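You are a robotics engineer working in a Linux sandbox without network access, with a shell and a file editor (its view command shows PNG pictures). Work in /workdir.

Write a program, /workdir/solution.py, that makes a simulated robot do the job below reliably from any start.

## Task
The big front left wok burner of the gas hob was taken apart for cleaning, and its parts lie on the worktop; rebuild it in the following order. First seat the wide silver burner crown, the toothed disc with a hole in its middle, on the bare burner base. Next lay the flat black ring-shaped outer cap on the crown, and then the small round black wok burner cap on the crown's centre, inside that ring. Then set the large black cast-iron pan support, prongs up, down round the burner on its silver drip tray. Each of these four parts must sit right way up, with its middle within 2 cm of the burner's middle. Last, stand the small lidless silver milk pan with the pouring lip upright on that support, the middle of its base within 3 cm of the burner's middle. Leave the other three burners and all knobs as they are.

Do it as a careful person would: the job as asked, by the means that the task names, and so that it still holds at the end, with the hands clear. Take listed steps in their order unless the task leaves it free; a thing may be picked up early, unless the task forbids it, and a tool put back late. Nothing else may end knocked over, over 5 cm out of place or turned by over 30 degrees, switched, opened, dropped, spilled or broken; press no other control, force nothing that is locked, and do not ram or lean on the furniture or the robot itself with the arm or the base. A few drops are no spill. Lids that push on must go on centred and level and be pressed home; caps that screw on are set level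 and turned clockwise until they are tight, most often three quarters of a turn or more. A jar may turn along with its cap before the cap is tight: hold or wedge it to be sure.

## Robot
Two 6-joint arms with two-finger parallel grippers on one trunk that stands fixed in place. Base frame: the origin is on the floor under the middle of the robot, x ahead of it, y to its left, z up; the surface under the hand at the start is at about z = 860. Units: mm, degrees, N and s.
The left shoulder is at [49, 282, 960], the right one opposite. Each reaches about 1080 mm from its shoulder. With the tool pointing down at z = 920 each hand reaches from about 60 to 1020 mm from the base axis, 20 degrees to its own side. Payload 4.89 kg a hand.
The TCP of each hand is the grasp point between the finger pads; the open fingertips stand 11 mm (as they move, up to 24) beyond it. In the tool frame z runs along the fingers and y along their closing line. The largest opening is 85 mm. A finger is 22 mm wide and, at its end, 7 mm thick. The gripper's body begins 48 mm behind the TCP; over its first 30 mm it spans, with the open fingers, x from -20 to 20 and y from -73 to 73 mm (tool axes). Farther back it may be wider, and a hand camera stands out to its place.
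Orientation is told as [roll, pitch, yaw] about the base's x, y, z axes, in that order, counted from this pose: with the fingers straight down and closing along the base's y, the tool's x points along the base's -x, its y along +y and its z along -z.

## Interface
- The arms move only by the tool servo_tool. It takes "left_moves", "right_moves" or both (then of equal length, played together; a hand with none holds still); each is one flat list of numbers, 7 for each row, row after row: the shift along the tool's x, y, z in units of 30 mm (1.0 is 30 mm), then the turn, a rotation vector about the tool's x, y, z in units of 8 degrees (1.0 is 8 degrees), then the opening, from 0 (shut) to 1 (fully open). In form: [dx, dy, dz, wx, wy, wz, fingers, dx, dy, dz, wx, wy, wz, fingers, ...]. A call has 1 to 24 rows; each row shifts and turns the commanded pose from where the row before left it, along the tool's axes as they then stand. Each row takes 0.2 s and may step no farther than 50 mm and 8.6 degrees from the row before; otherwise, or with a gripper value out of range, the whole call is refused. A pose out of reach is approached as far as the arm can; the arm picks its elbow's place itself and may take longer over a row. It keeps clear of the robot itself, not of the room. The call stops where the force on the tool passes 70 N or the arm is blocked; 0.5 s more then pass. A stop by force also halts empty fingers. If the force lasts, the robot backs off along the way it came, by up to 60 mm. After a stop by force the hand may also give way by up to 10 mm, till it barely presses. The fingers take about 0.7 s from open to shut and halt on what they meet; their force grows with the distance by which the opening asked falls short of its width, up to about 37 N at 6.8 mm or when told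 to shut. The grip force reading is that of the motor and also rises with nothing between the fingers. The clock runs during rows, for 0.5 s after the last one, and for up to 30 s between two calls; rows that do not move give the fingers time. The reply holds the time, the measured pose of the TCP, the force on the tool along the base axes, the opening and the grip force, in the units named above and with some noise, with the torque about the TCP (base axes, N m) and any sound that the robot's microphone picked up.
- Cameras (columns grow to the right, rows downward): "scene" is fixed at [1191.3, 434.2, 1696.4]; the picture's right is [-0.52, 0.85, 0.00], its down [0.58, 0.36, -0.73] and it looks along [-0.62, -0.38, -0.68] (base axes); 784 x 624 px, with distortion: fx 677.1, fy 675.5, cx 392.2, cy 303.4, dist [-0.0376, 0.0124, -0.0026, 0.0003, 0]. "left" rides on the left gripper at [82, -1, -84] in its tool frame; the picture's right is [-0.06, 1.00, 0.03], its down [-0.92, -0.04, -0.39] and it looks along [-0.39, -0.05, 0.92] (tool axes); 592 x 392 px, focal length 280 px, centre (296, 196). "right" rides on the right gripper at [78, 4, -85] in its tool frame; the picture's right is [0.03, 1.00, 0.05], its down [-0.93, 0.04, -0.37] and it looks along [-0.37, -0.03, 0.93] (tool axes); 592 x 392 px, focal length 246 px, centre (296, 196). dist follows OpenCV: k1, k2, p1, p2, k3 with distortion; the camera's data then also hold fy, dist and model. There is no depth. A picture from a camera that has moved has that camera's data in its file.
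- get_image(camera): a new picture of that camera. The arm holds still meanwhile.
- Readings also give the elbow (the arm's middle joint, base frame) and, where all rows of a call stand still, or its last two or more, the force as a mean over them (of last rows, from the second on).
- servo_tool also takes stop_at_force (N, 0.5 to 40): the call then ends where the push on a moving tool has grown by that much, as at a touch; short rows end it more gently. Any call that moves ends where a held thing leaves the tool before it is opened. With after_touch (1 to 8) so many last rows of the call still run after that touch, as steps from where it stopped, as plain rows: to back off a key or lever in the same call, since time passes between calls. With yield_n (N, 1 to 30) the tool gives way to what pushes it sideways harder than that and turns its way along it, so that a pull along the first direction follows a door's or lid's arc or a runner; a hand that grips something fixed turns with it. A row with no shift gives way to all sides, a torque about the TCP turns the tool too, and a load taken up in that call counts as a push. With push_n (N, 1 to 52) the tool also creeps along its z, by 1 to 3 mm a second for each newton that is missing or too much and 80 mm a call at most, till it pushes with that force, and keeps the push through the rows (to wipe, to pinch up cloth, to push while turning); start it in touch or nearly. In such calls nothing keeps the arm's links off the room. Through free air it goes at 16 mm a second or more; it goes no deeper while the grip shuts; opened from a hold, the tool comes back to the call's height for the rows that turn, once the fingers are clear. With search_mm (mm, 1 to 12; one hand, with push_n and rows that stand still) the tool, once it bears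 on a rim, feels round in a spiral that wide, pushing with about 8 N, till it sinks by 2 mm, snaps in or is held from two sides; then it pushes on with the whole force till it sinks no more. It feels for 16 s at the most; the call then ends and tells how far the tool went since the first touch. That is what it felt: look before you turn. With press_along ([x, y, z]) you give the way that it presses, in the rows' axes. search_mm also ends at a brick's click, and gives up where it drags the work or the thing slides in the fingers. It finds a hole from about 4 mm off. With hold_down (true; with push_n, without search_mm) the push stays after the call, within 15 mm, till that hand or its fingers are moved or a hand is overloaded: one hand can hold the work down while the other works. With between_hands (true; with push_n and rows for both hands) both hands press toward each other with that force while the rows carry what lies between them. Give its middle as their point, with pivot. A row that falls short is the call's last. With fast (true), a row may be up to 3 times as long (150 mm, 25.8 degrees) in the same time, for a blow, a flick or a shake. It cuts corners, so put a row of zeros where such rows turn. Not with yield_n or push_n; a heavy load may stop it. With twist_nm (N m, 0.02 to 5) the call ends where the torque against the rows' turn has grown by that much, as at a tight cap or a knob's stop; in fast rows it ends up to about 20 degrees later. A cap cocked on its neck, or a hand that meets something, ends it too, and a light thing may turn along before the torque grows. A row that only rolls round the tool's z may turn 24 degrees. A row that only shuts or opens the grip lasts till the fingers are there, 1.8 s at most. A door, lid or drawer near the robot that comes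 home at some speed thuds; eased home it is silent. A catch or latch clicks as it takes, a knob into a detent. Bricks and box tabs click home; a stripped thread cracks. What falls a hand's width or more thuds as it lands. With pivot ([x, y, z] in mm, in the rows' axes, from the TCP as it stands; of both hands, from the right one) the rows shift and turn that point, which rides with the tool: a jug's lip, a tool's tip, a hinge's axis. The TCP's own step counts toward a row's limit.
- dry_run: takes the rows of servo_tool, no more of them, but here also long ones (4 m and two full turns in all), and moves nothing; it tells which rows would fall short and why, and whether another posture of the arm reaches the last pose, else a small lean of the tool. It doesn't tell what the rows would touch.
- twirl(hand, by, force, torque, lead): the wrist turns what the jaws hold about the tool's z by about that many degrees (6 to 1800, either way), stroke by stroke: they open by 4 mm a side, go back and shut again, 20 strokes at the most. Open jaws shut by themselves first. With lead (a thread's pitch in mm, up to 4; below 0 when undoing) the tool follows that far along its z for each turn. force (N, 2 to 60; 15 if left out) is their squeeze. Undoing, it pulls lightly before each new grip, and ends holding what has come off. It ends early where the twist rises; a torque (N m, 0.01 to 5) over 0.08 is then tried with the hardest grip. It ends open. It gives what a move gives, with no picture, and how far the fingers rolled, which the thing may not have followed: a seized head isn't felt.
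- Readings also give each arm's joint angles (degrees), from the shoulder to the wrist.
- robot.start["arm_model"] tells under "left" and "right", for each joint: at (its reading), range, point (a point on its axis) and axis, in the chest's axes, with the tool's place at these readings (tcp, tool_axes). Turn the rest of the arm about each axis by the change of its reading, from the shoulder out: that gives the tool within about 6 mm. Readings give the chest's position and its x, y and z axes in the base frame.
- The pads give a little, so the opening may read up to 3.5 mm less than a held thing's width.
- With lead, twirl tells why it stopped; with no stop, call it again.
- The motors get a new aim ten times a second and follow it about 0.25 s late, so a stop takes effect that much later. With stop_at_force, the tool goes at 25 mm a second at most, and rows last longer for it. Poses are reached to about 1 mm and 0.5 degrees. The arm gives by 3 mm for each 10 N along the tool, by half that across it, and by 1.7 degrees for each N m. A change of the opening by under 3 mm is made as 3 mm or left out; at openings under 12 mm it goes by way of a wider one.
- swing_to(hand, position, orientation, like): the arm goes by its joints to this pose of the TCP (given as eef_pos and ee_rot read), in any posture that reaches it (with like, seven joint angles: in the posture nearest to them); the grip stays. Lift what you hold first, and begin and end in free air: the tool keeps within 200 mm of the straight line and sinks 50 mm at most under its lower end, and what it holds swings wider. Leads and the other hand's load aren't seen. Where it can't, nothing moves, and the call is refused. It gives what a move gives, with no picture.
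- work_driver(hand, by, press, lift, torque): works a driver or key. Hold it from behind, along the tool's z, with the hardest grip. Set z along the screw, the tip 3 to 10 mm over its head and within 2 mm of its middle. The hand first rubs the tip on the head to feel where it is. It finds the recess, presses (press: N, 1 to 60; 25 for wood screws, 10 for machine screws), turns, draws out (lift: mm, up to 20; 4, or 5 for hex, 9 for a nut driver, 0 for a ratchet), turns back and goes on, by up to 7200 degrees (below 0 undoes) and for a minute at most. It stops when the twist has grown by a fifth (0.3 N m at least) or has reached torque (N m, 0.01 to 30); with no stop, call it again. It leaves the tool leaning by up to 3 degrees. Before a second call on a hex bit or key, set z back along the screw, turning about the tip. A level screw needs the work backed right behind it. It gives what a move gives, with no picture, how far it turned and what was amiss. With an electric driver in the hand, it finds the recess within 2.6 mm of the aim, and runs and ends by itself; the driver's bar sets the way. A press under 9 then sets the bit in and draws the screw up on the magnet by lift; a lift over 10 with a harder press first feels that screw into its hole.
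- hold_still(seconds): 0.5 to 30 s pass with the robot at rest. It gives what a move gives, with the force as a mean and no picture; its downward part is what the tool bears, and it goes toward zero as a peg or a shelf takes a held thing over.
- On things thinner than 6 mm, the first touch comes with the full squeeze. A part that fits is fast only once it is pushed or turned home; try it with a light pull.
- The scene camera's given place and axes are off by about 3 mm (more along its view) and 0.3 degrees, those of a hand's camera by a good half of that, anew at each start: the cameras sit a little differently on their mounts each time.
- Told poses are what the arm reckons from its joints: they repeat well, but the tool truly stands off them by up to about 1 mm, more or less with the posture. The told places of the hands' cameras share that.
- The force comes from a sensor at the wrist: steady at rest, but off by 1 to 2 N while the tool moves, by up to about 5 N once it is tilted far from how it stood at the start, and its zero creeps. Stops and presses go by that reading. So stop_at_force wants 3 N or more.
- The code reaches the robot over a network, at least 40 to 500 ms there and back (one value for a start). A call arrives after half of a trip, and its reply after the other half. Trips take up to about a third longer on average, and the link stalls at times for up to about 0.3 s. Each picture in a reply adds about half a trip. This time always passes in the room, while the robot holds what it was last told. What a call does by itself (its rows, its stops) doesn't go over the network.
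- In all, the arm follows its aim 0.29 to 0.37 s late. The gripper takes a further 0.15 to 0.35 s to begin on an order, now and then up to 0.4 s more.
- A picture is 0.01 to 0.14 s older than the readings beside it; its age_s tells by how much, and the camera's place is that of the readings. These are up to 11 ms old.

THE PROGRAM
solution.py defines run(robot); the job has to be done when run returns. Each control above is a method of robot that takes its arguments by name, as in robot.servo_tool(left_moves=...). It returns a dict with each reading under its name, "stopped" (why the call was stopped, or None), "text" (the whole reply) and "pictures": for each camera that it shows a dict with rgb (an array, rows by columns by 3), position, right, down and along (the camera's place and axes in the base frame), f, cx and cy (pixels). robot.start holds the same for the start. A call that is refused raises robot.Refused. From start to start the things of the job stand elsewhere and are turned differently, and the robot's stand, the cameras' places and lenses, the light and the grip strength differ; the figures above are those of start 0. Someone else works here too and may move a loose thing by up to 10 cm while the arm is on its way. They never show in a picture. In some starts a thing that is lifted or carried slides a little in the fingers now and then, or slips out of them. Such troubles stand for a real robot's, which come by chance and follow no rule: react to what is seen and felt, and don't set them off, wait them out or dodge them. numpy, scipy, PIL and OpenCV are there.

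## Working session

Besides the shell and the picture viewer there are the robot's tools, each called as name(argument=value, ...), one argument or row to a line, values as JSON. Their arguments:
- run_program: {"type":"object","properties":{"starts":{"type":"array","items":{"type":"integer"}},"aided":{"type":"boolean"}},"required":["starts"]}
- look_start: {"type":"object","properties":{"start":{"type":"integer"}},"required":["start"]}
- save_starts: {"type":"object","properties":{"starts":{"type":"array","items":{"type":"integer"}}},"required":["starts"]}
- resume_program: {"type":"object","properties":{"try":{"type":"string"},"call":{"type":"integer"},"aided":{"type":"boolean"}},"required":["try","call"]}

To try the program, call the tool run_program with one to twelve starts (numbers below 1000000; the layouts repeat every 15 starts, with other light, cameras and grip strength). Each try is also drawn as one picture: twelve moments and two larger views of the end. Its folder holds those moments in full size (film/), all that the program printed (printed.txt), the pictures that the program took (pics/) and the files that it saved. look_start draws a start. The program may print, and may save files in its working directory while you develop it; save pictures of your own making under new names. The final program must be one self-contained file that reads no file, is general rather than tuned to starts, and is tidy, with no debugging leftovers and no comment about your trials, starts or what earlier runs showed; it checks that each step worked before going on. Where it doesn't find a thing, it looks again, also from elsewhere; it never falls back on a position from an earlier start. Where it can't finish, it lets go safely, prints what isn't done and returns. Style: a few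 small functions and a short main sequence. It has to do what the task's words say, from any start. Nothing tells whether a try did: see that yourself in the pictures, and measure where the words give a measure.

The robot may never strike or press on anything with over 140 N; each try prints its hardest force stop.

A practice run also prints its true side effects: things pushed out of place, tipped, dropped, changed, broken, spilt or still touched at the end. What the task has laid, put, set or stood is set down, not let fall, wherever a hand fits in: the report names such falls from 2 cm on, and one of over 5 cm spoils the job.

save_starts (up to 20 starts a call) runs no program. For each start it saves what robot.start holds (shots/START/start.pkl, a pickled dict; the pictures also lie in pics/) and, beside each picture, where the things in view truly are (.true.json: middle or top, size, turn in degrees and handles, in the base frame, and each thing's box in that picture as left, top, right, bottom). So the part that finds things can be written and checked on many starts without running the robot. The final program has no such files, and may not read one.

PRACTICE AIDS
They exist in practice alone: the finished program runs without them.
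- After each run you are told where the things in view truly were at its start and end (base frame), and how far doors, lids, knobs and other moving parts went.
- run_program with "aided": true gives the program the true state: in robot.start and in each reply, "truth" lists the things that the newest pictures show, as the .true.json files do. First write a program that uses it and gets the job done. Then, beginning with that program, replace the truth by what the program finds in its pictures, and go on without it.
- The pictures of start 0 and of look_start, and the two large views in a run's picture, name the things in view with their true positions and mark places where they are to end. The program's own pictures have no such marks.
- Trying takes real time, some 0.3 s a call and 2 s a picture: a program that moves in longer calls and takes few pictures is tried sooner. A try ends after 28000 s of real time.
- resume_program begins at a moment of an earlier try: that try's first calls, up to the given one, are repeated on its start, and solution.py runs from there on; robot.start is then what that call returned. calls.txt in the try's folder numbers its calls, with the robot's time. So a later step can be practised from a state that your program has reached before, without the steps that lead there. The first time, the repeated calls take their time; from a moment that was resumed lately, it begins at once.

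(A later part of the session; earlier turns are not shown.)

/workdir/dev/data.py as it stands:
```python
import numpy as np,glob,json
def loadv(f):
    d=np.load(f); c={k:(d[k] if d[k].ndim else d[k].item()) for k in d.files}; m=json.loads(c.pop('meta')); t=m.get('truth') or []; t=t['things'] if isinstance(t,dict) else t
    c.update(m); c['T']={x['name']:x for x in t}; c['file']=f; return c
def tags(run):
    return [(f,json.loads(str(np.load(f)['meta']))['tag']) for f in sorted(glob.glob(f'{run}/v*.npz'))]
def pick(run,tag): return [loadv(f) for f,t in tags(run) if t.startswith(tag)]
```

```bash
cd /workdir && cat dev/main.py
```

```text
"""Rebuilds the wok burner (crown, ring cap, centre cap, pan support) and stands the milk pan on it.

Things are found and measured by fitting models of their edges to the hand cameras' pictures.
Each one is measured again in the hand, lowered by touch and checked by eye before the next is fetched.
Units: mm, degrees, N.
"""
import itertools
from dataclasses import dataclass, field

import cv2
import numpy as np
from scipy.spatial.transform import Rotation

UP = np.array([0.0, 0.0, 1.0])
FINGERS_DOWN = np.diag([-1.0, 1.0, -1.0])
FULLY_OPEN = 85.0
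BURNER_HEIGHT = 70  # top of the burner base above the worktop
HOB_FRONT = 180  # from the burner's middle to the strip in front of the hob


class Unfinished(Exception):
    """The job cannot go on."""


# ---------------------------------------------------------------- geometry

def heading(degrees):
    angle = np.radians(degrees)
    return np.stack([np.cos(angle), np.sin(angle), 0 * angle], -1)


def bearing(vector):
    return np.degrees(np.arctan2(vector[1], vector[0]))


def across(vector):
    """Horizontal length."""
    return np.hypot(vector[0], vector[1])


def turn(vector):
    return Rotation.from_rotvec(vector, degrees=True).as_matrix()


def turn_vector(axes):
    return Rotation.from_matrix(axes).as_rotvec(degrees=True)


def grid(spans, pitches):
    """All shifts within the given spans along x, y and z."""
    return np.stack(np.meshgrid(*(np.arange(-s, s + 0.1, p) for s, p in zip(spans, pitches))), -1).reshape(-1, 3)


class Pose:
    """Place, axes and relative size of a thing. Calling it maps points from the thing's own frame."""

    def __init__(self, point=(0, 0, 0), axes=np.eye(3), size=1.0):
        self.point, self.axes, self.size = np.array(point, float), axes, size

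    def __call__(self, points):
        return self.size * np.asarray(points) @ self.axes.T + self.point

    def __matmul__(self, other):
        return Pose(self.axes @ other.point + self.point, self.axes @ other.axes, other.size)

    def __add__(self, shift):
        return Pose(self.point + shift, self.axes, self.size)

    def inverse(self):
        return Pose(-self.point @ self.axes, self.axes.T)

    def turned(self, vector):
        return Pose(self.point, self.axes @ turn(vector), self.size)

    def changed(self, by):
        """Shifted, turned and resized (in percent) by these seven numbers."""
        return Pose(self.point + by[:3], self.axes @ turn(by[3:6]), self.size + by[6] / 100)

    @property
    def tilt(self):
        return np.degrees(np.arctan2(across(self.axes[:, 2]), self.axes[2, 2]))


# ---------------------------------------------------------------- models
# An edge is a row of: point, direction, the side it shows to (zero: all) and 1 if it is lighter inside.

def circle(radius, height, shows=0, light=0, arc=(0, 360)):
    out = heading(np.arange(*arc, 4.0))
    return np.c_[out * radius + UP * height, np.cross(UP, out), out * shows, np.full(len(out), light)]


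def line(start, end, count, shows=(0, 0, 0), light=0):
    way = np.subtract(end, start) / np.linalg.norm(np.subtract(end, start))
    return np.c_[np.linspace(start, end, count + 2)[1:-1], np.tile([*way, *shows, light], (count, 1))]


def bar(start, end, count, shows=(0, 0, 0)):
    """Both flanks of something that runs outward along x."""
    return np.vstack([line(np.multiply(start, [1, s, 1]), np.multiply(end, [1, s, 1]), count, shows) for s in (1, -1)])


def fourfold(edges):
    turned = [(edges[:, :9].reshape(-1, 3) @ turn(UP * angle)).reshape(-1, 9) for angle in (0, 90, 180, 270)]
    return np.c_[np.vstack(turned), np.tile(edges[:, 9], 4)]


def finger_strip(y):
    """The light flank of an open finger, in the tool frame."""
    corners = [(10.5, y - 2.65, -26.4), (10.5, y + 2.65, -26.4), (10.5, y + 2.65, 8.2), (10.5, y - 2.65, 8.2)]
    return np.vstack([line(corners[i - 1], corners[i], 8, light=1) for i in range(4)])


def finger_length(gap):
    """How far the fingertips stand beyond the TCP."""
    return np.interp(gap, [12, 24, 35, 45, 60, 70, 85], [24.2, 23.8, 22.9, 21.7, 18.8, 16.2, 10.7])


@dataclass(frozen=True)
class Grip:
    radius: float  # the point between the pads: out from the part's middle
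    height: float  # and above its foot
    depth: float  # how far the fingertips reach past that point
    width: float
    opening: float
    sides: tuple = tuple(range(0, 360, 15))
    twists: tuple = (90, -90)
    leans: tuple = tuple(range(-30, 31, 5))
    corner: float = 0  # leaning pads hold a thin part toward their lower corner, by this much a degree
    feel: float = 0  # how much farther the fingers go down to feel for the surface under it

    def tool(self, twist, lean, size):
        """The tool's pose in the part's frame."""
        axes = turn(UP * twist) @ turn([0, -lean, 0]) @ FINGERS_DOWN
        pad = [lean * self.corner, 0, finger_length(self.width) - self.depth]
        return Pose(size * np.array([self.radius, 0, self.height]) - axes @ pad, axes)


@dataclass(frozen=True, eq=False)
class Part:
    name: str
    radius: float
    height: float
    rims: np.ndarray  # its round edges
    face: np.ndarray  # where its colour shows
    lightness: tuple  # the range of that colour, relative to the dark worktop
    marks: np.ndarray = field(default_factory=lambda: np.zeros((0, 10)))  # the edges that tell its turn
    grip: Grip = None
    seat: float = 0  # its foot above the burner base when in place
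    rest: float = 0  # the fingers meet the crown this far before it is seated
    touch: float = 4  # the force at which it has arrived
    play: float = 3  # how far off its seat's middle it may be
    slack: float = 2.5  # and how far above its seat

    @property
    def edges(self):
        return np.vstack([self.rims, self.marks])


FINGERS = np.vstack([finger_strip(47), finger_strip(-47)])
BASE = Part("burner base", 96, 4, lightness=(1.8, 9), face=circle(80, -8),
            rims=np.vstack([circle(95.5, -8, light=1), circle(69.3, -3, -1), circle(52.4, -0.2, -1)]))
CROWN = Part("crown", 56, 28, lightness=(1.8, 9), face=circle(42, 12),
             rims=np.vstack([circle(55.5, 18.5), circle(18.6, 24), circle(29.9, 24, -1)]),
             marks=fourfold(np.vstack([bar((30.5, 2.1, 27), (35.5, 2.1, 27), 3, shows=(-1, 0, 0)),
                                       line((35, -2, 27), (35, 2, 27), 3, shows=(-1, 0, 0))])),
             grip=Grip(36.5, 15, 8, 37.5, 58, twists=(-90,)), touch=5)  # this twist keeps a finger off the igniter
RING = Part("ring cap", 60, 5, lightness=(0, 3), face=circle(48, 4),
            rims=np.vstack([circle(59.1, -0.4, 1), circle(59.1, 3.4, -1), circle(37, 3.9)]),
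            grip=Grip(47.3, 2, 1.3, 24.5, 42, corner=0.35, feel=5), seat=17, rest=7)
CAP = Part("centre cap", 30, 9, lightness=(0, 2.45), face=circle(24, 8), rims=circle(30, 6.5),
           grip=Grip(0, 6, 2.7, 59.7, 73, corner=0.15), seat=19.5, rest=1.2)
SUPPORT = Part("pan support", 106, 56, lightness=(0, 2.45), face=circle(83, 14),
               rims=np.vstack([circle(93, 9.3, 1), circle(92.8, 12, -1), circle(73, 14.6)]),
               marks=fourfold(bar((49, 3, 55.6), (106, 3, 55.6), 10)),
               grip=Grip(77.5, 50, 9, 57.5, 78, sides=(0, 90, 180, 270)), seat=-12, touch=9, play=5, slack=3)
PAN = Part("milk pan", 90, 72, lightness=(1.4, 9), face=circle(45, 71),
           rims=circle(69.3, 71, light=1, arc=(-60, 240)),
           marks=np.vstack([line((-34, -60.5, 71), (-10, -74, 71), 5), line((10, -74, 71), (34, -60.5, 71), 5),
                            bar((74, 9.5, 54), (90, 9.5, 58), 8), bar((110, 12, 63), (165, 15.5, 77), 8),
                            bar((165, 15.6, 77), (205, 15.6, 87), 6)]),
           grip=Grip(103, 61, 21, 24.8, 55, sides=(0,), twists=(0,), leans=(-38,)),
           seat=43.5, touch=7, play=12, slack=7)
PARTS = (CROWN, RING, CAP, SUPPORT, PAN)


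# ---------------------------------------------------------------- seeing

def sample(image, pixels, how=cv2.INTER_LINEAR):
    values = cv2.remap(image, np.float32(pixels).reshape(len(pixels), -1, 2), None, how)
    return values.reshape(pixels.shape[:-1] + image.shape[2:])


class View:
    """A picture from a hand camera, with the means to compare edge models with it."""

    def __init__(self, picture):
        self.eye = np.array(picture["position"], float)
        self.axes = np.array([picture[name] for name in ("right", "down", "along")])
        self.focal, self.middle = picture["f"], np.array([picture["cx"], picture["cy"]]) - 0.5
        self.grey = cv2.GaussianBlur(np.float32(picture["rgb"]).mean(2), (0, 0), 0.7)
        self.clear = np.ones_like(self.grey)
        rows, columns = np.indices(self.grey.shape)
        dx, dy = (cv2.Sobel(self.grey, cv2.CV_32F, i, 1 - i, scale=1 / 8) for i in (1, 0))
        dz = -(dx * (columns - self.middle[0]) + dy * (rows - self.middle[1])) / self.focal
        slope = np.dstack([dx, dy, dz]) @ (self.axes @ [1, 1j, 0])
        grain = slope ** 2 / (abs(slope) ** 2 + 9)  # edge direction in the level plane, as a doubled angle
        self.grain = cv2.GaussianBlur(np.float32(np.dstack([grain.real, grain.imag])), (0, 0), 0.7)

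    def project(self, points):
        seen = (points - self.eye) @ self.axes.T
        return self.middle + self.focal * seen[..., :2] / np.maximum(seen[..., 2:], 1)

    def hide_fingers(self, tool, gap):
        tip, pad = finger_length(gap), gap / 2
        sections = [(12, pad + 9, tip + 2), (13, pad + 11, tip - 36), (16, pad + 24, tip - 42), (22, 75, -62)]
        for side, first in itertools.product((1, -1), range(3)):
            corners = [(s * x, side * y, z) for x, outer, z in sections[first:first + 2]
                       for y in (pad - 1, outer) for s in (1, -1)]
            cv2.fillConvexPoly(self.clear, cv2.convexHull(np.int32(self.project(tool(corners)))), 0)
        self.grain *= self.clear[..., None]

    def facing(self, edges, pose):
        return edges[np.sum(edges[:, 6:9] @ pose.axes.T * (self.eye - pose(edges[:, :3])), 1) >= 0]

    def agreement(self, edges, pose, shifts=np.zeros((1, 3))):
        """For each shift of the pose, how well the picture's edges run along the model's (at most 1)."""
        edges = self.facing(edges, pose)
        grain = -(edges[:, 3:6] @ pose.axes.T @ [1, 1j, 0]) ** 2
        weights, points = np.c_[grain.real, grain.imag].ravel() / len(edges), pose(edges[:, :3])
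        return np.concatenate([sample(self.grain, self.project(points + some[:, None])).reshape(len(some), -1) @ weights
                               for some in np.array_split(shifts, len(shifts) // 1000 + 1)])

    def match(self, edges, pose, reach):
        """The model's edge points in view, their normals, the miss to the picture's edges and how clear those are."""
        edges = self.facing(edges, pose)
        pixels = self.project(pose(edges[:, :3]))
        along = self.project(pose(edges[:, :3] + edges[:, 3:6])) - pixels
        along /= np.linalg.norm(along, axis=1, keepdims=True) + 1e-9
        normals = along[:, ::-1] * [-1, 1]
        steps = np.arange(-2 * reach - 1, 2 * reach + 1.1, 0.25)
        spots = pixels[:, None] + steps[:, None] * normals[:, None]
        grey = np.mean([sample(self.grey, spots + k * along[:, None], cv2.INTER_CUBIC) for k in (-1.5, 0, 1.5)], 0)
        fall = (grey[:, :-4] - grey[:, 4:]) * (sample(self.clear, spots)[:, 2:-2] > 0.99)
        fall = np.where(edges[:, 9:], np.maximum(fall, 0), abs(fall))
        peaks = fall[:, 1:-1] * (fall[:, 1:-1] > fall[:, :-2]) * (fall[:, 1:-1] >= fall[:, 2:])
        best = np.argmax(peaks * np.exp(-0.5 * (steps[3:-3] / reach) ** 2), 1)
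        power = peaks[np.arange(len(best)), best] ** 2
        shown = sample(self.clear, pixels) > 0.99
        return edges[shown, :3], normals[shown], steps[3:-3][best][shown], (power / (power + 9))[shown]

    def shows_colour(self, part, pose):
        """Whether the picture is as light or as dark there as this part."""
        pixels = self.project(pose(part.face[:, :3]))
        grey = sample(self.grey, pixels)[sample(self.clear, pixels) > 0.99]
        if len(grey) < 10:
            return False
        lightness = np.median(grey) / np.percentile(self.grey[self.clear > 0], 35)
        return part.lightness[0] < lightness < part.lightness[1]


def fit(views, edges, guess, doubt, reaches=(3, 2, 1.5, 1, 1)):
    """Refines a pose, given its doubt in place, tilt, yaw and size. Also gives the share of edges confirmed."""
    stiffness = (np.repeat(doubt, [3, 2, 1, 1]) + 1e-6) ** -2
    change = np.zeros(7)
    for reach in reaches:
        pose, nudged = guess.changed(change), [guess.changed(change + 0.01 * d) for d in np.eye(7)]
        terms, shares = [], []
        for view in views:
            points, normals, miss, clarity = view.match(edges, pose, reach)
            moves = np.array([view.project(other(points)) for other in nudged]) - view.project(pose(points))
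            terms.append((np.sum(moves * normals, 2).T / 0.01, miss, clarity))
            shares.append(clarity @ (abs(miss) < 0.8) / max(len(miss), len(edges) / 4))
        slopes, miss, clarity = map(np.concatenate, zip(*terms))
        step = np.zeros(7)
        for width in (2 * reach, reach, reach / 2, reach / 2):
            weighted = slopes.T * clarity / (1 + ((miss - slopes @ step) / width) ** 2) ** 2
            step = np.linalg.solve(weighted @ slopes + np.diag(stiffness), weighted @ miss - stiffness * change)
        change += step
    return guess.changed(change), min(shares)


def best_guesses(views, edges, guesses, shifts=np.zeros((1, 3))):
    """The guesses, each moved by the shift that suits it most, best first."""
    scores = np.array([sum(view.agreement(edges, guess, shifts) for view in views) for guess in guesses])
    return [guesses[i] + shifts[scores[i].argmax()] for i in np.argsort(-scores.max(1))]


def sightings(views, part, heights):
    """Places between these heights where at least two of the views show the part, likeliest first."""
    found = []
    for view in views:
        middle = view.eye + view.axes[2] * (np.mean(heights) - view.eye[2]) / view.axes[2, 2] - [50, 0, 0]
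        shifts = grid((230, 400, np.ptp(heights) / 2), (4, 4, 28))
        scores, pixels = view.agreement(part.rims[::3], Pose(middle), shifts), view.project(middle + shifts)
        for _ in range(4):
            best = scores.argmax()
            scores[np.linalg.norm(pixels - pixels[best], axis=1) < 20] = -1
            pose = fit([view], part.rims, Pose(middle + shifts[best]), (20, 2, 0, 0))[0]
            marks = [other.agreement(part.rims, pose, grid((8, 8, 0), (2, 2, 1))).max() * other.shows_colour(part, pose)
                     for other in views]
            found.append((sorted(marks)[-2], pose))
    return [pose for mark, pose in sorted(found, key=lambda item: -item[0]) if mark > 0.3]


def likely_turns(views, part, pose):
    """The pose at the best yaw within each sixth of a turn, best first."""
< truncated lines 308-396 >
...lling the way that the wrist can. False if it was stopped."""
        start, yaws, leans = self.pose, [], []
        for pose in (start, goal):
            plane = self.posture(pose)[0]
            yaws.append(plane + (bearing(pose.axes[:, 1]) - plane + 90) % 360 - 180)
            leans.append(turn_vector(turn(-UP * yaws[-1]) @ pose.axes @ FINGERS_DOWN))
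        way, angle = goal.point - start.point, abs(yaws[1] - yaws[0]) + np.linalg.norm(leans[1] - leans[0])
        count = int(max(np.linalg.norm(way) / step, angle / 8)) + 1
        axes = [turn(UP * yaw) @ turn(lean) @ FINGERS_DOWN
                for yaw, lean in zip(np.linspace(*yaws, count + 1), np.linspace(*leans, count + 1))]
        rows = [[*(way @ now / count / 30), *(turn_vector(now.T @ then) / 8)] for now, then in zip(axes, axes[1:])]
        return self.send(rows + [[0] * 6], **stop)

    def set_fingers(self, opening):
        self.opening = min(float(opening), FULLY_OPEN)
        self.send([[0] * 6])

    def pinch(self, part, grasp):
        """Goes down round the part, feeling for what is in the way, and shuts if the fingers got deep enough."""
        grip = part.grip
        self.opening = grip.opening
        if self.go(grasp + UP * 30, step=5, stop_at_force=6) and self.go(grasp + UP * 8, step=4, stop_at_force=5):
            if not self.go(grasp + UP * -grip.feel, step=1.2, stop_at_force=4):
                self.go(self.pose + UP * (finger_length(grip.width) - finger_length(grip.opening) - 0.7))
        if self.pose.point[2] - grasp.point[2] < grip.depth + 1.5:
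            self.set_fingers(0)
        return self.holds(part)

    def lower(self, goal, force):
        """Goes above the goal, then down until it touches, or a little past the goal."""
        self.go(goal + UP * max(12, self.pose.point[2] - goal.point[2]), step=10)
        if self.go(goal + UP * 10, step=4, stop_at_force=force):
            self.go(goal + UP * -6, step=1.2, stop_at_force=force)

    def withdraw(self, height):
        """Lets go with little opening and rises clear."""
        if self.opening == 0:
            self.set_fingers(self.read("finger_gap") + 8)
        self.go(self.drawn_in(self.pose + UP * 30), step=8)
        self.go(self.drawn_in(self.pose + UP * max(50, height - self.pose.point[2])))

    def park(self):
        if across(self.pose.point - self.home.point) > 20:
            self.go(self.home)

    def look(self):
        """Takes a picture. The open fingers in it tell how far the camera sits off its given place."""
        view = View(self.robot.get_image(camera=self.side)["pictures"][self.side])
        tool, gap = self.pose, self.read("finger_gap")
        if gap > FULLY_OPEN - 1.5:
            seen = fit([view], FINGERS, tool, (4, 0, 0, 0), (12, 8, 5, 3, 2, 1.5))[0]
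            self.camera_errors.append((tool.point - seen.point) @ tool.axes)
        view.eye += tool.axes @ np.median(self.camera_errors or [np.zeros(3)], axis=0)
        view.hide_fingers(tool, gap)
        return view

    def look_at(self, point, distance, aside=0):
        """Takes a picture of a point from as straight above it as the arm reaches."""
        for lean in range(0, 50, 2):
            axes = turn(heading(bearing(point - self.base) - 90) * lean) @ FINGERS_DOWN
            pose = Pose(point - axes @ [80 - distance / 4, aside, distance - 84], axes)
            if self.posture(pose)[1] < 800:
                break
        self.opening = FULLY_OPEN
        self.go(self.drawn_in(pose))
        return self.look()


def crowding(tool, grip, obstacles):
    """How near the fingers, knuckles and camera come to obstacles, each given as its top's middle and its radius."""
    tip = finger_length(grip.width)
    balls = [((80, 0, -84), 50)]
    for side in (1, -1):
        balls += [((0, side * (grip.width / 2 + 4), tip), 24), ((0, side * (grip.opening / 2 + 15), tip - 60), 30)]
    depth = 0
    for (middle, size), (top, radius) in itertools.product(balls, obstacles):
        apart = tool(middle) - top
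        depth += max(0, size - np.hypot(max(0, across(apart) - radius), max(0, apart[2])))
    return depth


@dataclass
class Plan:
    hand: Hand
    start: Pose  # the part, turned so that its x points to where it is gripped
    goal: Pose
    grip: Pose  # the tool in that frame


# ---------------------------------------------------------------- the job

class Job:
    STATIONS = ((530, -470), (530, -170), (800, -140), (530, 460), (840, 340), (840, 100), (530, 150))

    def __init__(self, robot):
        self.hands = [Hand(robot, "left"), Hand(robot, "right")]
        self.worktop = 860.0
        self.views, self.sighted = [], {}  # the last survey
        self.placed = {}
        self.origins = {}  # where each part lay, and so left room on the worktop
        self.bumps = []  # where a finger met something on its way to a part
        self.moves_left = 30

    def use(self, hand):
        """Gets the other hand out of this one's way."""
        for other in self.hands:
            if other is not hand:
                other.park()
        return hand

    def hand_near(self, point):
        return self.use(min(self.hands, key=lambda hand: across(point - hand.base)))

    def survey(self, shift):
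        points = [np.array([x, y, self.worktop]) + shift for x, y in self.STATIONS]
        self.views, self.sighted = [self.hand_near(point).look_at(point, 440) for point in points], {}

    def is_loose(self, pose):
        """False for places inside the hob and for those of the like parts of the other burners."""
        x, y, z = pose.point - self.placed[BASE].point
        return not (x > -110 and z < -30) and not (x > -40 and z > -2 and np.hypot(x, y) > 160)

    def candidates(self, part):
        """The distinct places where the last survey shows the part, likeliest first."""
        if part not in self.sighted:
            places = self.sighted[part] = []
            for pose in sightings(self.views, part, self.worktop + np.array((42, 98) if part is BASE else (0, 84))):
                if (part is BASE or self.is_loose(pose)) and all(across(pose.point - p.point) > 25 for p in places):
                    places.append(pose)
        return self.sighted[part]

    def inspect(self, part, guess, size_doubt=0):
        """Measures the part in two close views; None if it is not near the guess."""
        hand = self.hand_near(guess.point)
        distance = max(2.3 * part.radius + part.height, self.worktop + 240 - guess.point[2])
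        views = [hand.look_at(guess.point, distance, aside * distance) for aside in (-0.23, 0.23)]
        pose = measure(views, part, guess, size_doubt=size_doubt)
        if pose and part is RING and self.is_seated(part, pose):  # laying the ring nudges the crown
            self.placed[CROWN] = fit(views, CROWN.edges, self.placed[CROWN], (2, 0.5, 3, 0))[0]
        return pose if pose and (part is BASE or self.is_loose(pose)) else None

    def find(self, part):
        """Surveys afresh, and from elsewhere, until the part is confirmed from close by."""
        for attempt in range(5):
            if attempt or not self.views:
                self.survey(heading(140 * attempt) * 15 * attempt)
            for guess in self.candidates(part)[:2 + attempt]:
                pose = self.inspect(part, guess, size_doubt=2)
                if pose:
                    return pose
        raise Unfinished(f"the {part.name} was not found")

    def find_burner(self):
        self.placed[BASE] = self.find(BASE)
        self.worktop = self.placed[BASE].point[2] - BURNER_HEIGHT

    def seat(self, part):
        """Where the part belongs: centred on the part that locates it."""
        under = self.placed[{RING: CROWN, CAP: CROWN, PAN: SUPPORT}.get(part, BASE)]
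        base = self.placed[BASE]
        return Pose([*under.point[:2], base.point[2] + part.seat * base.size])

    def is_seated(self, part, pose):
        off = pose.point - self.seat(part).point
        return across(off) < part.play and abs(off[2]) < part.slack and pose.tilt < 2.2

    def obstacles(self, part):
        loose = [(pose.point + UP * other.height, other.radius) for other in PARTS
                 if other is not part and other not in self.placed for pose in self.candidates(other)[:1]]
        lugs = self.placed[CROWN](heading(np.arange(0, 360, 90)) * 33 + UP * 28) if CROWN in self.placed else []
        hob = (self.placed[BASE].point + [3000 - HOB_FRONT, 0, -12], 3000)
        return [hob] + loose + [(lug, 3) for lug in lugs] + [(bump, 10) for bump in self.bumps]

    def hover(self, goal):
        """The pose above a goal at which a carried part clears all that is on the burner."""
        return goal + UP * max(20, self.worktop + BURNER_HEIGHT + 44 - goal.point[2])

    def plan(self, part, start, goal):
        """The easiest way for one hand to take the part from start to goal, or None."""
        obstacles, grip, best = self.obstacles(part), part.grip, (np.inf, None)
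        starts = [start.turned(UP * side) for side in grip.sides]
        goals = [Pose(goal.point, turn(UP * side), start.size) for side in range(0, 360, 10)]
        for hand, twist, lean in itertools.product(self.hands, grip.twists, grip.leans):
            tool = grip.tool(twist, lean, start.size)
            takes = [hand.strain(pose @ tool + UP * 30) + 3 * crowding(pose @ tool, grip, obstacles)
                     - 2 * grip.radius * pose.axes[2, 0] for pose in starts]
            puts = [hand.strain(self.hover(pose) @ tool) + 3 * crowding(pose @ tool, grip, obstacles) for pose in goals]
            cost = min(takes) + min(puts) + 1.5 * abs(lean) + 30 * (hand is not self.hands[0])
            if cost < best[0]:
                best = cost, Plan(hand, starts[np.argmin(takes)], goals[np.argmin(puts)], tool)
        return best[1]

    def take(self, part, plan):
        """Grips the part if it still lies where it was measured. Gives its pose in the hand, or None."""
        hand, grasp = self.use(plan.hand), plan.start @ plan.grip
        hand.opening = FULLY_OPEN
        hand.go(hand.drawn_in(grasp + UP * 115))
        hand.go(hand.drawn_in(grasp + UP * 75))
        pose, share = fit([hand.look()], part.edges, plan.start, (3, 0.5, 0.5, 0))
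        if share < 0.45 or np.linalg.norm(pose.point - plan.start.point) > 3.5:
            return None
        if not hand.pinch(part, grasp + (pose.point - plan.start.point) * [1, 1, 0]):
            outer_finger = plan.start.axes[:, 0] * part.grip.opening / 2
            self.bumps.append(hand.pose([0, 0, finger_length(part.grip.opening)]) + outer_finger)
            return None
        return measure_held(hand.look(), part, hand.pose, plan.grip.inverse() @ Pose(size=plan.start.size))

    def carry(self, plan):
        """Lifts the part and brings it over its goal, crossing the hob's front edge clear of the knobs."""
        hand, over = plan.hand, self.hover(plan.goal)
        lifted = plan.start + UP * max(35, over.point[2] + 12 - plan.start.point[2])
        route = [(hand.pose + UP * 20, 6), (lifted @ plan.grip, 20)]
        near, far = sorted((lifted.point, over.point), key=lambda point: point[0])
        ahead, aside, _ = far - near
        if ahead > 200 and abs(aside) > 100:
            corner = [far[0] - min(ahead, 260), far[1] - 80 * np.sign(aside), lifted.point[2]]
            route.append((Pose(corner, over.axes) @ plan.grip, 30))
        return all(hand.go(hand.drawn_in(pose), step) for pose, step in route + [(over @ plan.grip, 25)])

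    def set_down(self, part, plan, held):
        """Centres the part by eye and lowers it by touch. While it stops short, it tries nearby, then the best spot."""
        hand, shortfalls = plan.hand, []
        lowest = (plan.goal @ plan.grip).point[2] + part.rest
        shifts = [UP * 0] * 2 + [heading(side) * part.play * 0.4 for side in (0, 120, 240, 60, 180, 300)]
        for attempt in range(len(shifts) + 1):
            if attempt:
                hand.go(hand.pose + UP * 10, step=5)
            held = measure_held(hand.look(), part, hand.pose, held) or held
            tool = (plan.goal + shifts[attempt if attempt < len(shifts) else np.argmin(shortfalls)]) @ held.inverse()
            tool += UP * max(0, lowest - tool.point[2])
            hand.lower(tool, part.touch)
            shortfalls.append(hand.pose.point[2] - tool.point[2])
            if not hand.holds(part) or shortfalls[-1] < part.slack:
                return

    def move(self, part, plan):
        """Carries out the plan. Gives the part's pose afterwards, or None if it has to be searched for."""
        hand, held = plan.hand, self.take(part, plan)
        if held and self.carry(plan):
            self.set_down(part, plan, held)
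        elif held and hand.holds(part):
            hand.lower(plan.start @ plan.grip, part.touch)
        hand.withdraw(self.worktop + 150)
        pose = self.inspect(part, min(plan.start, plan.goal, key=lambda end: across(end.point - hand.pose.point)))
        if not pose:
            self.survey(0)
        return pose

    def spare_places(self, part, pose):
        """Places on the worktop, away from this pose, that are free and wide enough for the part."""
        return [place for other, place in reversed(self.origins.items()) if other.radius >= part.radius
                and (other is part or other in self.placed) and across(place.point - pose.point) > 100]

    def install(self, part):
        """Brings the part to its seat, by way of a spare place if no hand reaches both ends.

        If it fell onto the burner or will not sit, it is laid aside while what it rests on is checked.
        """
        pose, doubt = part in self.placed and self.inspect(part, self.placed.pop(part)), 0
        while not self.is_seated(part, pose := pose or self.find(part)):
            self.origins.setdefault(part, pose)
            off = across(pose.point - self.seat(part).point)
            if off < part.radius + 100:
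                doubt += 1 if off < 8 else 3
            elif doubt >= 3:
                doubt = 0
                self.find_burner() if part is CROWN else self.install(PARTS[PARTS.index(part) - 1])
            goals = self.spare_places(part, pose)
            goals.insert(0 if doubt < 3 else len(goals), self.seat(part))
            plan = next(filter(None, (self.plan(part, pose, goal) for goal in goals)), None)
            if not plan or not self.moves_left:
                raise Unfinished(f"the {part.name} " + ("could not be seated" if plan else "is out of reach"))
            self.moves_left -= 1
            pose = self.move(part, plan)
        self.placed[part], self.bumps = pose, []


def run(robot):
    job = Job(robot)
    try:
        job.find_burner()
        for part in PARTS:
            job.install(part)
    except Unfinished as trouble:
        print(f"Stopped: {trouble}. Not in place:", ", ".join(part.name for part in PARTS if part not in job.placed))
    for hand in job.hands:
        hand.park()
```

```bash
cd /workdir; ls; ls dev; cat dev/dbg.py dev/t_drop.py dev/mk.sh
```

```text
dev
pics
runs
shots
solution.py
start0
tab.py
a1.py
bias.py
calib.py
case.py
data.py
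dbg.py
dig.py
draw.py
e1.py
e2.py
e3.py
e4.py
ed.py
fake.py
lib0.py
main.py
main_v1.py
main_v2.py
mk.sh
models.py
mont.py
off.pkl
show.py
t1.py
t2.pkl
t2.py
t2b.py
t3.py
t4.py
t5.py
t6.py
t_drop.py
t_ring.py
v1.py
vis.py


# ======== development wrapper
import json as _json, time as _time
np.set_printoptions(precision=1, suppress=True, linewidth=200)
_S = dict(n=0, truth={}, t=0)
_TN = {'crown':('wok burner crown',14.2),'ring cap':('ring-shaped outer burner cap',2.1),'centre cap':('wok burner cap',4.5),'pan support':('large pan support',27.8),'milk pan':('milk pan',49.2),'burner base':('wok burner base',0)}
def _log(*a):
    with open('log.txt', 'a') as f: print('%5.0f' % _S['t'], *a, file=f)
def _p(p): return None if p is None else '%s tilt %.1f yaw %.0f size %.3f' % (p.point, p.tilt, bearing(p.axes[:, 0]), p.size)
def _true(part):
    t = _S['truth'].get(_TN[part.name][0])
    if not t: return ''
    c = np.array(t.get('centre', t.get('top'))) - UP * _TN[part.name][1]
    if part is PAN: c += -heading(t['yaw']) * 76 + heading(t['yaw'] + 90) * 3
    return '| TRUE %s tilt %s yaw %s' % (c, t.get('tilt'), t.get('yaw'))
class _R:
    def __init__(s, r): s.r = r
    def __getattr__(s, k): return getattr(s.r, k)
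    def get_image(s, camera):
        r = s.r.get_image(camera=camera); _S['pic'] = r['pictures'][camera]
        t = r.get('truth') or []; t = t['things'] if isinstance(t, dict) else t
        _S['truth'] = {x['name']: x for x in t}; return r
def _wrap(owner, name, after):
    f = globals()[name] if owner is None else getattr(owner, name)
    def g(*a, **k):
        _S['fits'] = [] if name.startswith('measure') else _S.get('fits', [])
        r = f(*a, **k); after(r, *a, **k); return r
    if owner is None: globals()[name] = g
    else: setattr(owner, name, g)
def _look(v, h):
    _S['n'] += 1; v.n = _S['n']
    np.savez_compressed('v%03d.npz' % v.n, meta=_json.dumps(dict(tag='', side=h.side, truth=list(_S['truth'].values()), gap=float(h.read('finger_gap')))), tcp=h.pose.point, axes=h.pose.axes, eye=v.eye, **_S['pic'])
def _send(ok, h, rows, **k):
    _S['t'] = h.state['time_s']
    if not ok: _log('     stop', h.state['stopped'][11:75], h.pose.point, 'F', h.read('ft_force'), 'gap', h.read('finger_gap'))
def _go(ok, h, goal, *a, **k):
    e = h.pose.point - goal.point
    if ok and np.linalg.norm(e) > 2.5: _log('     SHORT', e)
    if k.get('step') == 1.2: _log('     slow end - aim', e, 'F', h.read('ft_force'))
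def _rec(kind, **k):
    with open('cases.jsonl', 'a') as f: print(_json.dumps(dict(kind=kind, **{a: ([b.point.tolist(), b.axes.tolist(), b.size] if isinstance(b, Pose) else b) for a, b in k.items()})), file=f)
_sh = lambda n: ' '.join('%.2f' % s for s in _S['fits'][-n:])
_wrap(Hand, 'look', _look); _wrap(Hand, 'send', _send); _wrap(Hand, 'go', _go)
def _fit(r, views, edges, guess, doubt, *a):
    _S['fits'].append(r[1])
    if doubt == (3, 0.5, 0.5, 0): _log('   pre v%d' % views[0].n, r[0].point - guess.point, '%.2f' % r[1])
_wrap(None, 'fit', _fit); _wrap(None, 'likeliest', lambda r, f: _S.update(share=r[1]))
_wrap(None, 'sightings', lambda r, v, part, h: (_log(' sighted v%d' % v[0].n, part.name, *[p.point.round() for p in r[:5]]), _rec('sight', views=[x.n for x in v], part=part.name, heights=list(h))))
_wrap(None, 'measure', lambda r, v, part, g, **k: (_log(' measure v%d' % v[0].n, part.name, _p(r), 'sh %.2f' % _S['share'], _true(part)), _rec('measure', views=[x.n for x in v], part=part.name, guess=g, result=r, **k)))
_wrap(None, 'measure_held', lambda r, v, part, tool, held: (_log('   held v%d' % v.n, _p(r and tool @ r), 'slid', r and r.point - held.point, r and turn_vector(r.axes @ held.axes.T), 'sh', _sh(4), _true(part)), _rec('held', views=[v.n], part=part.name, tool=tool, held=held, result=r)))
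_wrap(Job, 'plan', lambda r, j, part, s, g: _log(' plan', part.name, r and (r.hand.side, 'sides %.0f %.0f lean %.0f twist %.0f' % (bearing(r.start.axes[:, 0]), bearing(r.goal.axes[:, 0]), 180 - r.grip.tilt, bearing(r.grip.axes[:, 1]) - 90)), 'goal', g.point))
_wrap(Job, 'take', lambda r, j, part, p: _log('   take', bool(r), 'gap', p.hand.read('finger_gap'), 'N', p.hand.read('finger_force'), 'off', p.hand.pose.point - (p.start @ p.grip).point))
_wrap(Job, 'is_seated', lambda r, j, part, p: across(p.point - j.seat(part).point) < 40 and _log('SEATED' if r else 'NOT SEATED', part.name, p.point - j.seat(part).point, 'tilt %.1f' % p.tilt))
Part.__repr__ = lambda s: s.name
_run = run
def run(robot):
    _run(_R(robot)); print('end', _S['t'], 's,', _S['n'], 'pictures')

# harness: lets each part go once near the burner, and forces a relay for cap and pan
_done = set(); _carry = Job.carry; _plan = Job.plan; _take = Job.take
def take(j, part, plan):
    _S['part'] = part; return _take(j, part, plan)
def carry(j, plan):
    ok = _carry(j, plan); part = _S['part']; h = plan.hand
    if ok and part not in _done and plan.goal.point[2] > j.worktop + 40:
        _done.add(part)
        rng = _S.setdefault('rng', np.random.default_rng(int(j.placed[BASE].point[1] * 1000)))
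        if rng.random() < 0.6:
            d = heading(rng.uniform(165, 215)) * rng.choice([8, 20, 40, 70, 100]) + UP * 6
            h.go(h.pose + d); h.set_fingers(h.read('finger_gap') + 14); _log('DROP', part.name, d)
            return False
    return ok
def plan(j, part, s, g):
    if part in (CAP, PAN) and (part, 0) not in _done and int(j.placed[BASE].point[1] * 1000) % 2:
        _done.add((part, 0)); _log('DROP relay'); return None
    return _plan(j, part, s, g)
Job.take, Job.carry, Job.plan = take, carry, plan
#!/bin/sh
cd /workdir && cat dev/main.py dev/dbg.py > solution.py && python -c "import solution"
```

```bash
cd /workdir && sed -n 300,400p dev/main.py
```

```text
                     for other in views]
            found.append((sorted(marks)[-2], pose))
    return [pose for mark, pose in sorted(found, key=lambda item: -item[0]) if mark > 0.3]


def likely_turns(views, part, pose):
    """The pose at the best yaw within each sixth of a turn, best first."""
    if not len(part.marks):
        return [pose]
    sectors = [[pose.turned(UP * yaw) for yaw in range(first, first + 60)] for first in range(0, 360, 60)]
    return best_guesses(views, part.marks, [best_guesses(views, part.marks, poses)[0] for poses in sectors])


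def likeliest(fits):
    """The best confirmed of these fits; in a near tie, the first."""
    return max(fits, key=lambda item: item[1] + 0.06 * (item is fits[0]))


def measure(views, part, guess, size_doubt):
    """The part's pose in close views, or None if they do not show it near the guess."""
    leaning = [guess.turned(heading(side) * tilt) for side in range(0, 360, 60) for tilt in (12, 24)]
    fits = []
    for pose in [guess] + best_guesses(views, part.rims[::3], [guess] + leaning, grid((24, 24, 20), (2, 2, 4)))[:3]:
        pose = fit(views, part.edges, pose, (10, 10, 0, size_doubt))[0]
        fits.append(likeliest([fit(views, part.edges, turned, (10, 10, 2, size_doubt), (1.5, 1, 1))
                               for turned in likely_turns(views, part, pose)]))
    pose, share = likeliest(fits)
    sure = share > 0.53 and abs(pose.size - 1) < 0.07 and any(view.shows_colour(part, pose) for view in views)
    return pose if sure else None


def measure_held(view, part, tool, held):
    """The part's pose in the tool frame, allowing for its having slid or swung between the pads; or None."""
    swung = [tool @ Pose(axes=turn(angles)) @ held for angles in grid((4, 18, 0), (2, 3, 1))]
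    guesses = best_guesses([view], part.edges[::2], swung, grid((12, 0, 6), (0.75, 1, 1.5)) @ tool.axes.T)[:4]
    fits = [fit([view], part.edges, guess, (3, 1.5, 2, 0), (4, 3, 2, 1.5, 1, 1)) for guess in [tool @ held, *guesses]]
    pose, share = likeliest(fits)
    return tool.inverse() @ pose if share > 0.45 else None


# ---------------------------------------------------------------- moving

class Hand:
    def __init__(self, robot, side):
        self.robot, self.side, self.state = robot, side, robot.start
        self.base = np.add(robot.start["arm_model"][side]["point"][0], robot.start["chest position"])
        self.home = Pose([380, 560 * np.sign(self.base[1]), 1230], FINGERS_DOWN)
        self.opening = FULLY_OPEN
        self.camera_errors = []

    def read(self, name):
        return np.array(self.state[f"{self.side}_{name}"])

    @property
    def pose(self):
        axes = Rotation.from_euler("xyz", self.read("ee_rot"), degrees=True).as_matrix()
        return Pose(self.read("eef_pos"), axes @ FINGERS_DOWN)

    def holds(self, part):
        return self.opening == 0 and abs(self.read("finger_gap") - part.grip.width) < 6

    def posture(self, pose):
        """The bearing of the arm's plane, its stretch and the wrist's roll at this pose."""
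        wrist = pose.point - 242 * pose.axes[:, 2] - self.base
        plane = bearing(wrist) + np.sign(self.base[1]) * np.degrees(np.arcsin(min(1, 134 / across(wrist))))
        link = np.cross(pose.axes[:, 2], heading(plane + 90))
        link /= np.linalg.norm(link)
        forearm = wrist - 100 * link
        return plane, np.hypot(forearm @ heading(plane), forearm[2]), bearing(-link @ pose.axes)

    def strain(self, pose):
        """How awkward a pose is for this arm; infinite where it is out of reach."""
        _, stretch, roll = self.posture(pose)
        if not (300 < stretch < 811 and abs(roll) < 160):
            return np.inf
        return 0.3 * max(0, stretch - 780) + 0.03 * abs(roll) + 0.2 * max(0, abs(roll) - 100)

    def drawn_in(self, pose):
        """The pose, brought toward the shoulder as far as the arm's length demands."""
        while self.posture(pose)[1] > 812:
            pose += -3 * heading(bearing(pose.point - self.base))
        return pose

    def send(self, rows, **stop):
        for first in range(0, len(rows), 24):
            moves = [float(value) for row in rows[first:first + 24] for value in (*row, self.opening / FULLY_OPEN)]
            try:
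                self.state = self.robot.servo_tool(**{f"{self.side}_moves": moves}, **stop)
            except self.robot.Refused:
                return False
            if self.state["stopped"]:
                return False
        return True

    def go(self, goal, step=40.0, **stop):
        """Moves in a straight line, rolling the way that the wrist can. False if it was stopped."""
        start, yaws, leans = self.pose, [], []
        for pose in (start, goal):
            plane = self.posture(pose)[0]
            yaws.append(plane + (bearing(pose.axes[:, 1]) - plane + 90) % 360 - 180)
            leans.append(turn_vector(turn(-UP * yaws[-1]) @ pose.axes @ FINGERS_DOWN))
```

```bash
cd /workdir && ls runs | tail -8; cat dev/dig.py dev/case.py dev/t6.py dev/draw.py dev/ed.py
```

```text
016_start3
016_start4
016_start9
017_start1
017_start11
017_start12
017_start4
017_start9
import sys,glob,re,numpy as np
num=lambda s:[float(x) for x in re.findall(r'-?\d+\.?\d*',s)]
for f in sorted(glob.glob(f'/workdir/runs/{sys.argv[1]}*/log.txt')):
    out=[]; holding=False
    for l in open(f):
        t=l[6:].strip()
        if t.startswith('measure'):
            sh=re.search(r'sh (\S+)',t)[1]
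            if ' None ' in t.split('|')[0]: out.append('MISS(%s %s)'%(t.split()[1],sh))
            else:
                if float(sh)<0.65: out.append('low(%s %s)'%(t.split()[1],sh))
                b=re.findall(r'\[(.*?)\]',t)
                if len(b)>1:
                    e=np.subtract(num(b[0]),num(b[1]))
                    if abs(e).max()>(5 if 'milk' in t or 'PR' in out[-2:] else 2.5): out.append('err(%s %s)'%(t.split()[1],e.round(1)))
        elif t.startswith('plan'): out.append('P'+('R' if 'right' in t else '' if 'left' in t else 'NONE')+('' if 'lean 0' in t or 'lean 38' in t or 'lean' not in t else 'l'+re.search(r'lean (\d+)',t)[1])); holding=False
        elif t.startswith('take'): holding='True' in t; holding or out.append('notake')
        elif t.startswith('pre'):
            v=num(t[t.index('['):])
            if v[3]<0.62 or np.linalg.norm(v[:3])>2.2: out.append('pre(%s %.1f %.2f)'%(t.split()[1],np.linalg.norm(v[:3]),v[3]))
        elif t.startswith('slow') and holding: out.append('%.1f'%(num(t[t.index('['):])[2]-6))
        elif t.startswith('held'):
            if 'None' in t.split('|')[0]: out.append('HELDMISS(%s)'%t.split()[1])
            else:
                b=re.findall(r'\[(.*?)\]',t)
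                if np.linalg.norm(num(b[1]))>3 or np.linalg.norm(num(b[2]))>3: out.append('slid(%.0f,%.0f°)'%(np.linalg.norm(num(b[1])),np.linalg.norm(num(b[2]))))
                if len(b)>3:
                    e=np.subtract(num(b[0]),num(b[3]))
                    if abs(e).max()>(5 if 'milk' in t or 'PR' in out[-2:] else 2.5): out.append('herr(%s %s)'%(t.split()[1],e.round(1)))
        elif t.startswith('DROP'): out.append('DROP(%s)'%(t[t.index('['):].replace('  ',' ') if '[' in t else 'relay'))
        elif 'passed its limit' in t: out.append('FORCE')
        elif 'left the tool' in t: out.append('SLIP')
        elif t.startswith('SEATED'): out.append(t.split()[1]+' |')
        elif t.startswith('NOT'): out.append('NOT('+t[t.index('['):]+')')
    print(f.split('/')[-2][4:],' '.join(out))
import json,glob,numpy as np,main as m
from data import loadv
P={p.name:p for p in m.PARTS+(m.BASE,)}
def view(run,n):
    c=loadv(f'{run}/v{n:03d}.npz'); v=m.View(c); v.eye=c['eye']; v.hide_fingers(m.Pose(c['tcp'],c['axes']),c['gap']); v.c=c; return v
def pose(x): return x and m.Pose(x[0],np.array(x[1]),x[2])
def cases(pat,kind):
    for f in sorted(glob.glob(f'/workdir/runs/{pat}/cases.jsonl')):
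        for l in open(f):
            c=json.loads(l)
            if c['kind']==kind:
                c['run']=f[:-12]; c['P']=P[c['part']]
                for k in ('guess','result','tool','held'):
                    if k in c: c[k]=pose(c[k])
                yield c
from case import *; import sys,time,collections
np.set_printoptions(precision=1,suppress=True,linewidth=200)
S={}; lk=m.likeliest
def L(f): S['r']=lk(f); return S['r']
m.likeliest=L
def light(v,P,p):
    px=v.project(p(P.face[:,:3])); g=m.sample(v.grey,px)[m.sample(v.clear,px)>.99]
    return np.median(g)/np.percentile(v.grey[v.clear>0],35) if len(g)>9 else np.nan
D=collections.defaultdict(list); T=0;n=0
for c in cases(sys.argv[1],'measure'):
    vs=[view(c['run'],k) for k in c['views']]; P=c['P']; t=time.time(); r=m.measure(vs,P,c['guess'],c.get('size_doubt',0)); T+=time.time()-t; n+=1
    p,sh=S['r']; o=c['result']; li=[light(v,P,p) for v in vs]
    D[P.name,bool(r),sh>0.5].append((sh,np.nanmax(li) if P.silver else np.nanmin(li)))
    per=360 if P is m.PAN else 90
    if bool(r)!=bool(o) or r and (np.linalg.norm(r.point-o.point)>2 or len(P.marks) and abs((m.bearing(r.axes[:,0])-m.bearing(o.axes[:,0])+per/2)%per-per/2)>3): print('changed',c['run'][-11:],c['views'][0],P.name,o and (o.point,round(m.bearing(o.axes[:,0]))),r and (r.point,round(m.bearing(r.axes[:,0]))),'%.2f'%sh)
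for k in sorted(D): a=np.array(D[k]); print(k,len(a),'share %.2f..%.2f light %.1f..%.1f'%(a[:,0].min(),a[:,0].max(),np.nanmin(a[:,1]),np.nanmax(a[:,1])))
print(T/n)
import main as m, numpy as np, cv2
from vis import save
def crop(v,rgb,edges,pose,size=400,mg=14,g=0.7,others=()):
    e=v.facing(edges,pose); p=v.project(pose(e[:,:3]))
    lo=np.maximum(p.min(0),0)-mg; hi=np.minimum(p.max(0),[592,392])+mg; s=size/max(hi-lo)
    M=np.array([[s,0,-lo[0]*s],[0,s,-lo[1]*s]])
    im=cv2.warpAffine((255*(rgb/255.)**g).astype(np.uint8),M,(size,size),flags=cv2.INTER_CUBIC)
    pts,n,miss,cl=v.match(edges,pose,1)
    for q,mi,c in zip(v.project(pose(pts)),miss,cl): cv2.circle(im,tuple(int(round(x*16)) for x in (q-lo)*s),14,(0,255,0) if abs(mi)<0.8 and c>0.4 else (255,0,0),-1,cv2.LINE_AA,4)
    for P in others:
        for q in v.project(P(e[::2,:3])): cv2.circle(im,tuple(int(round(x*16)) for x in (q-lo)*s),10,(0,150,255),-1,cv2.LINE_AA,4)
    return im
def sub(*pairs,f='/workdir/dev/main.py'):
    s=open(f).read()
    for a,b in zip(pairs[::2],pairs[1::2]):
        assert s.count(a)==1,(s.count(a),a)
        s=s.replace(a,b)
    open(f,'w').write(s)
def block(start,end,new,f='/workdir/dev/main.py'):
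    s=open(f).read(); a=s.index(start); b=s.index(end,a+1) if end else len(s)
    open(f,'w').write(s[:a]+new+s[b:])
```

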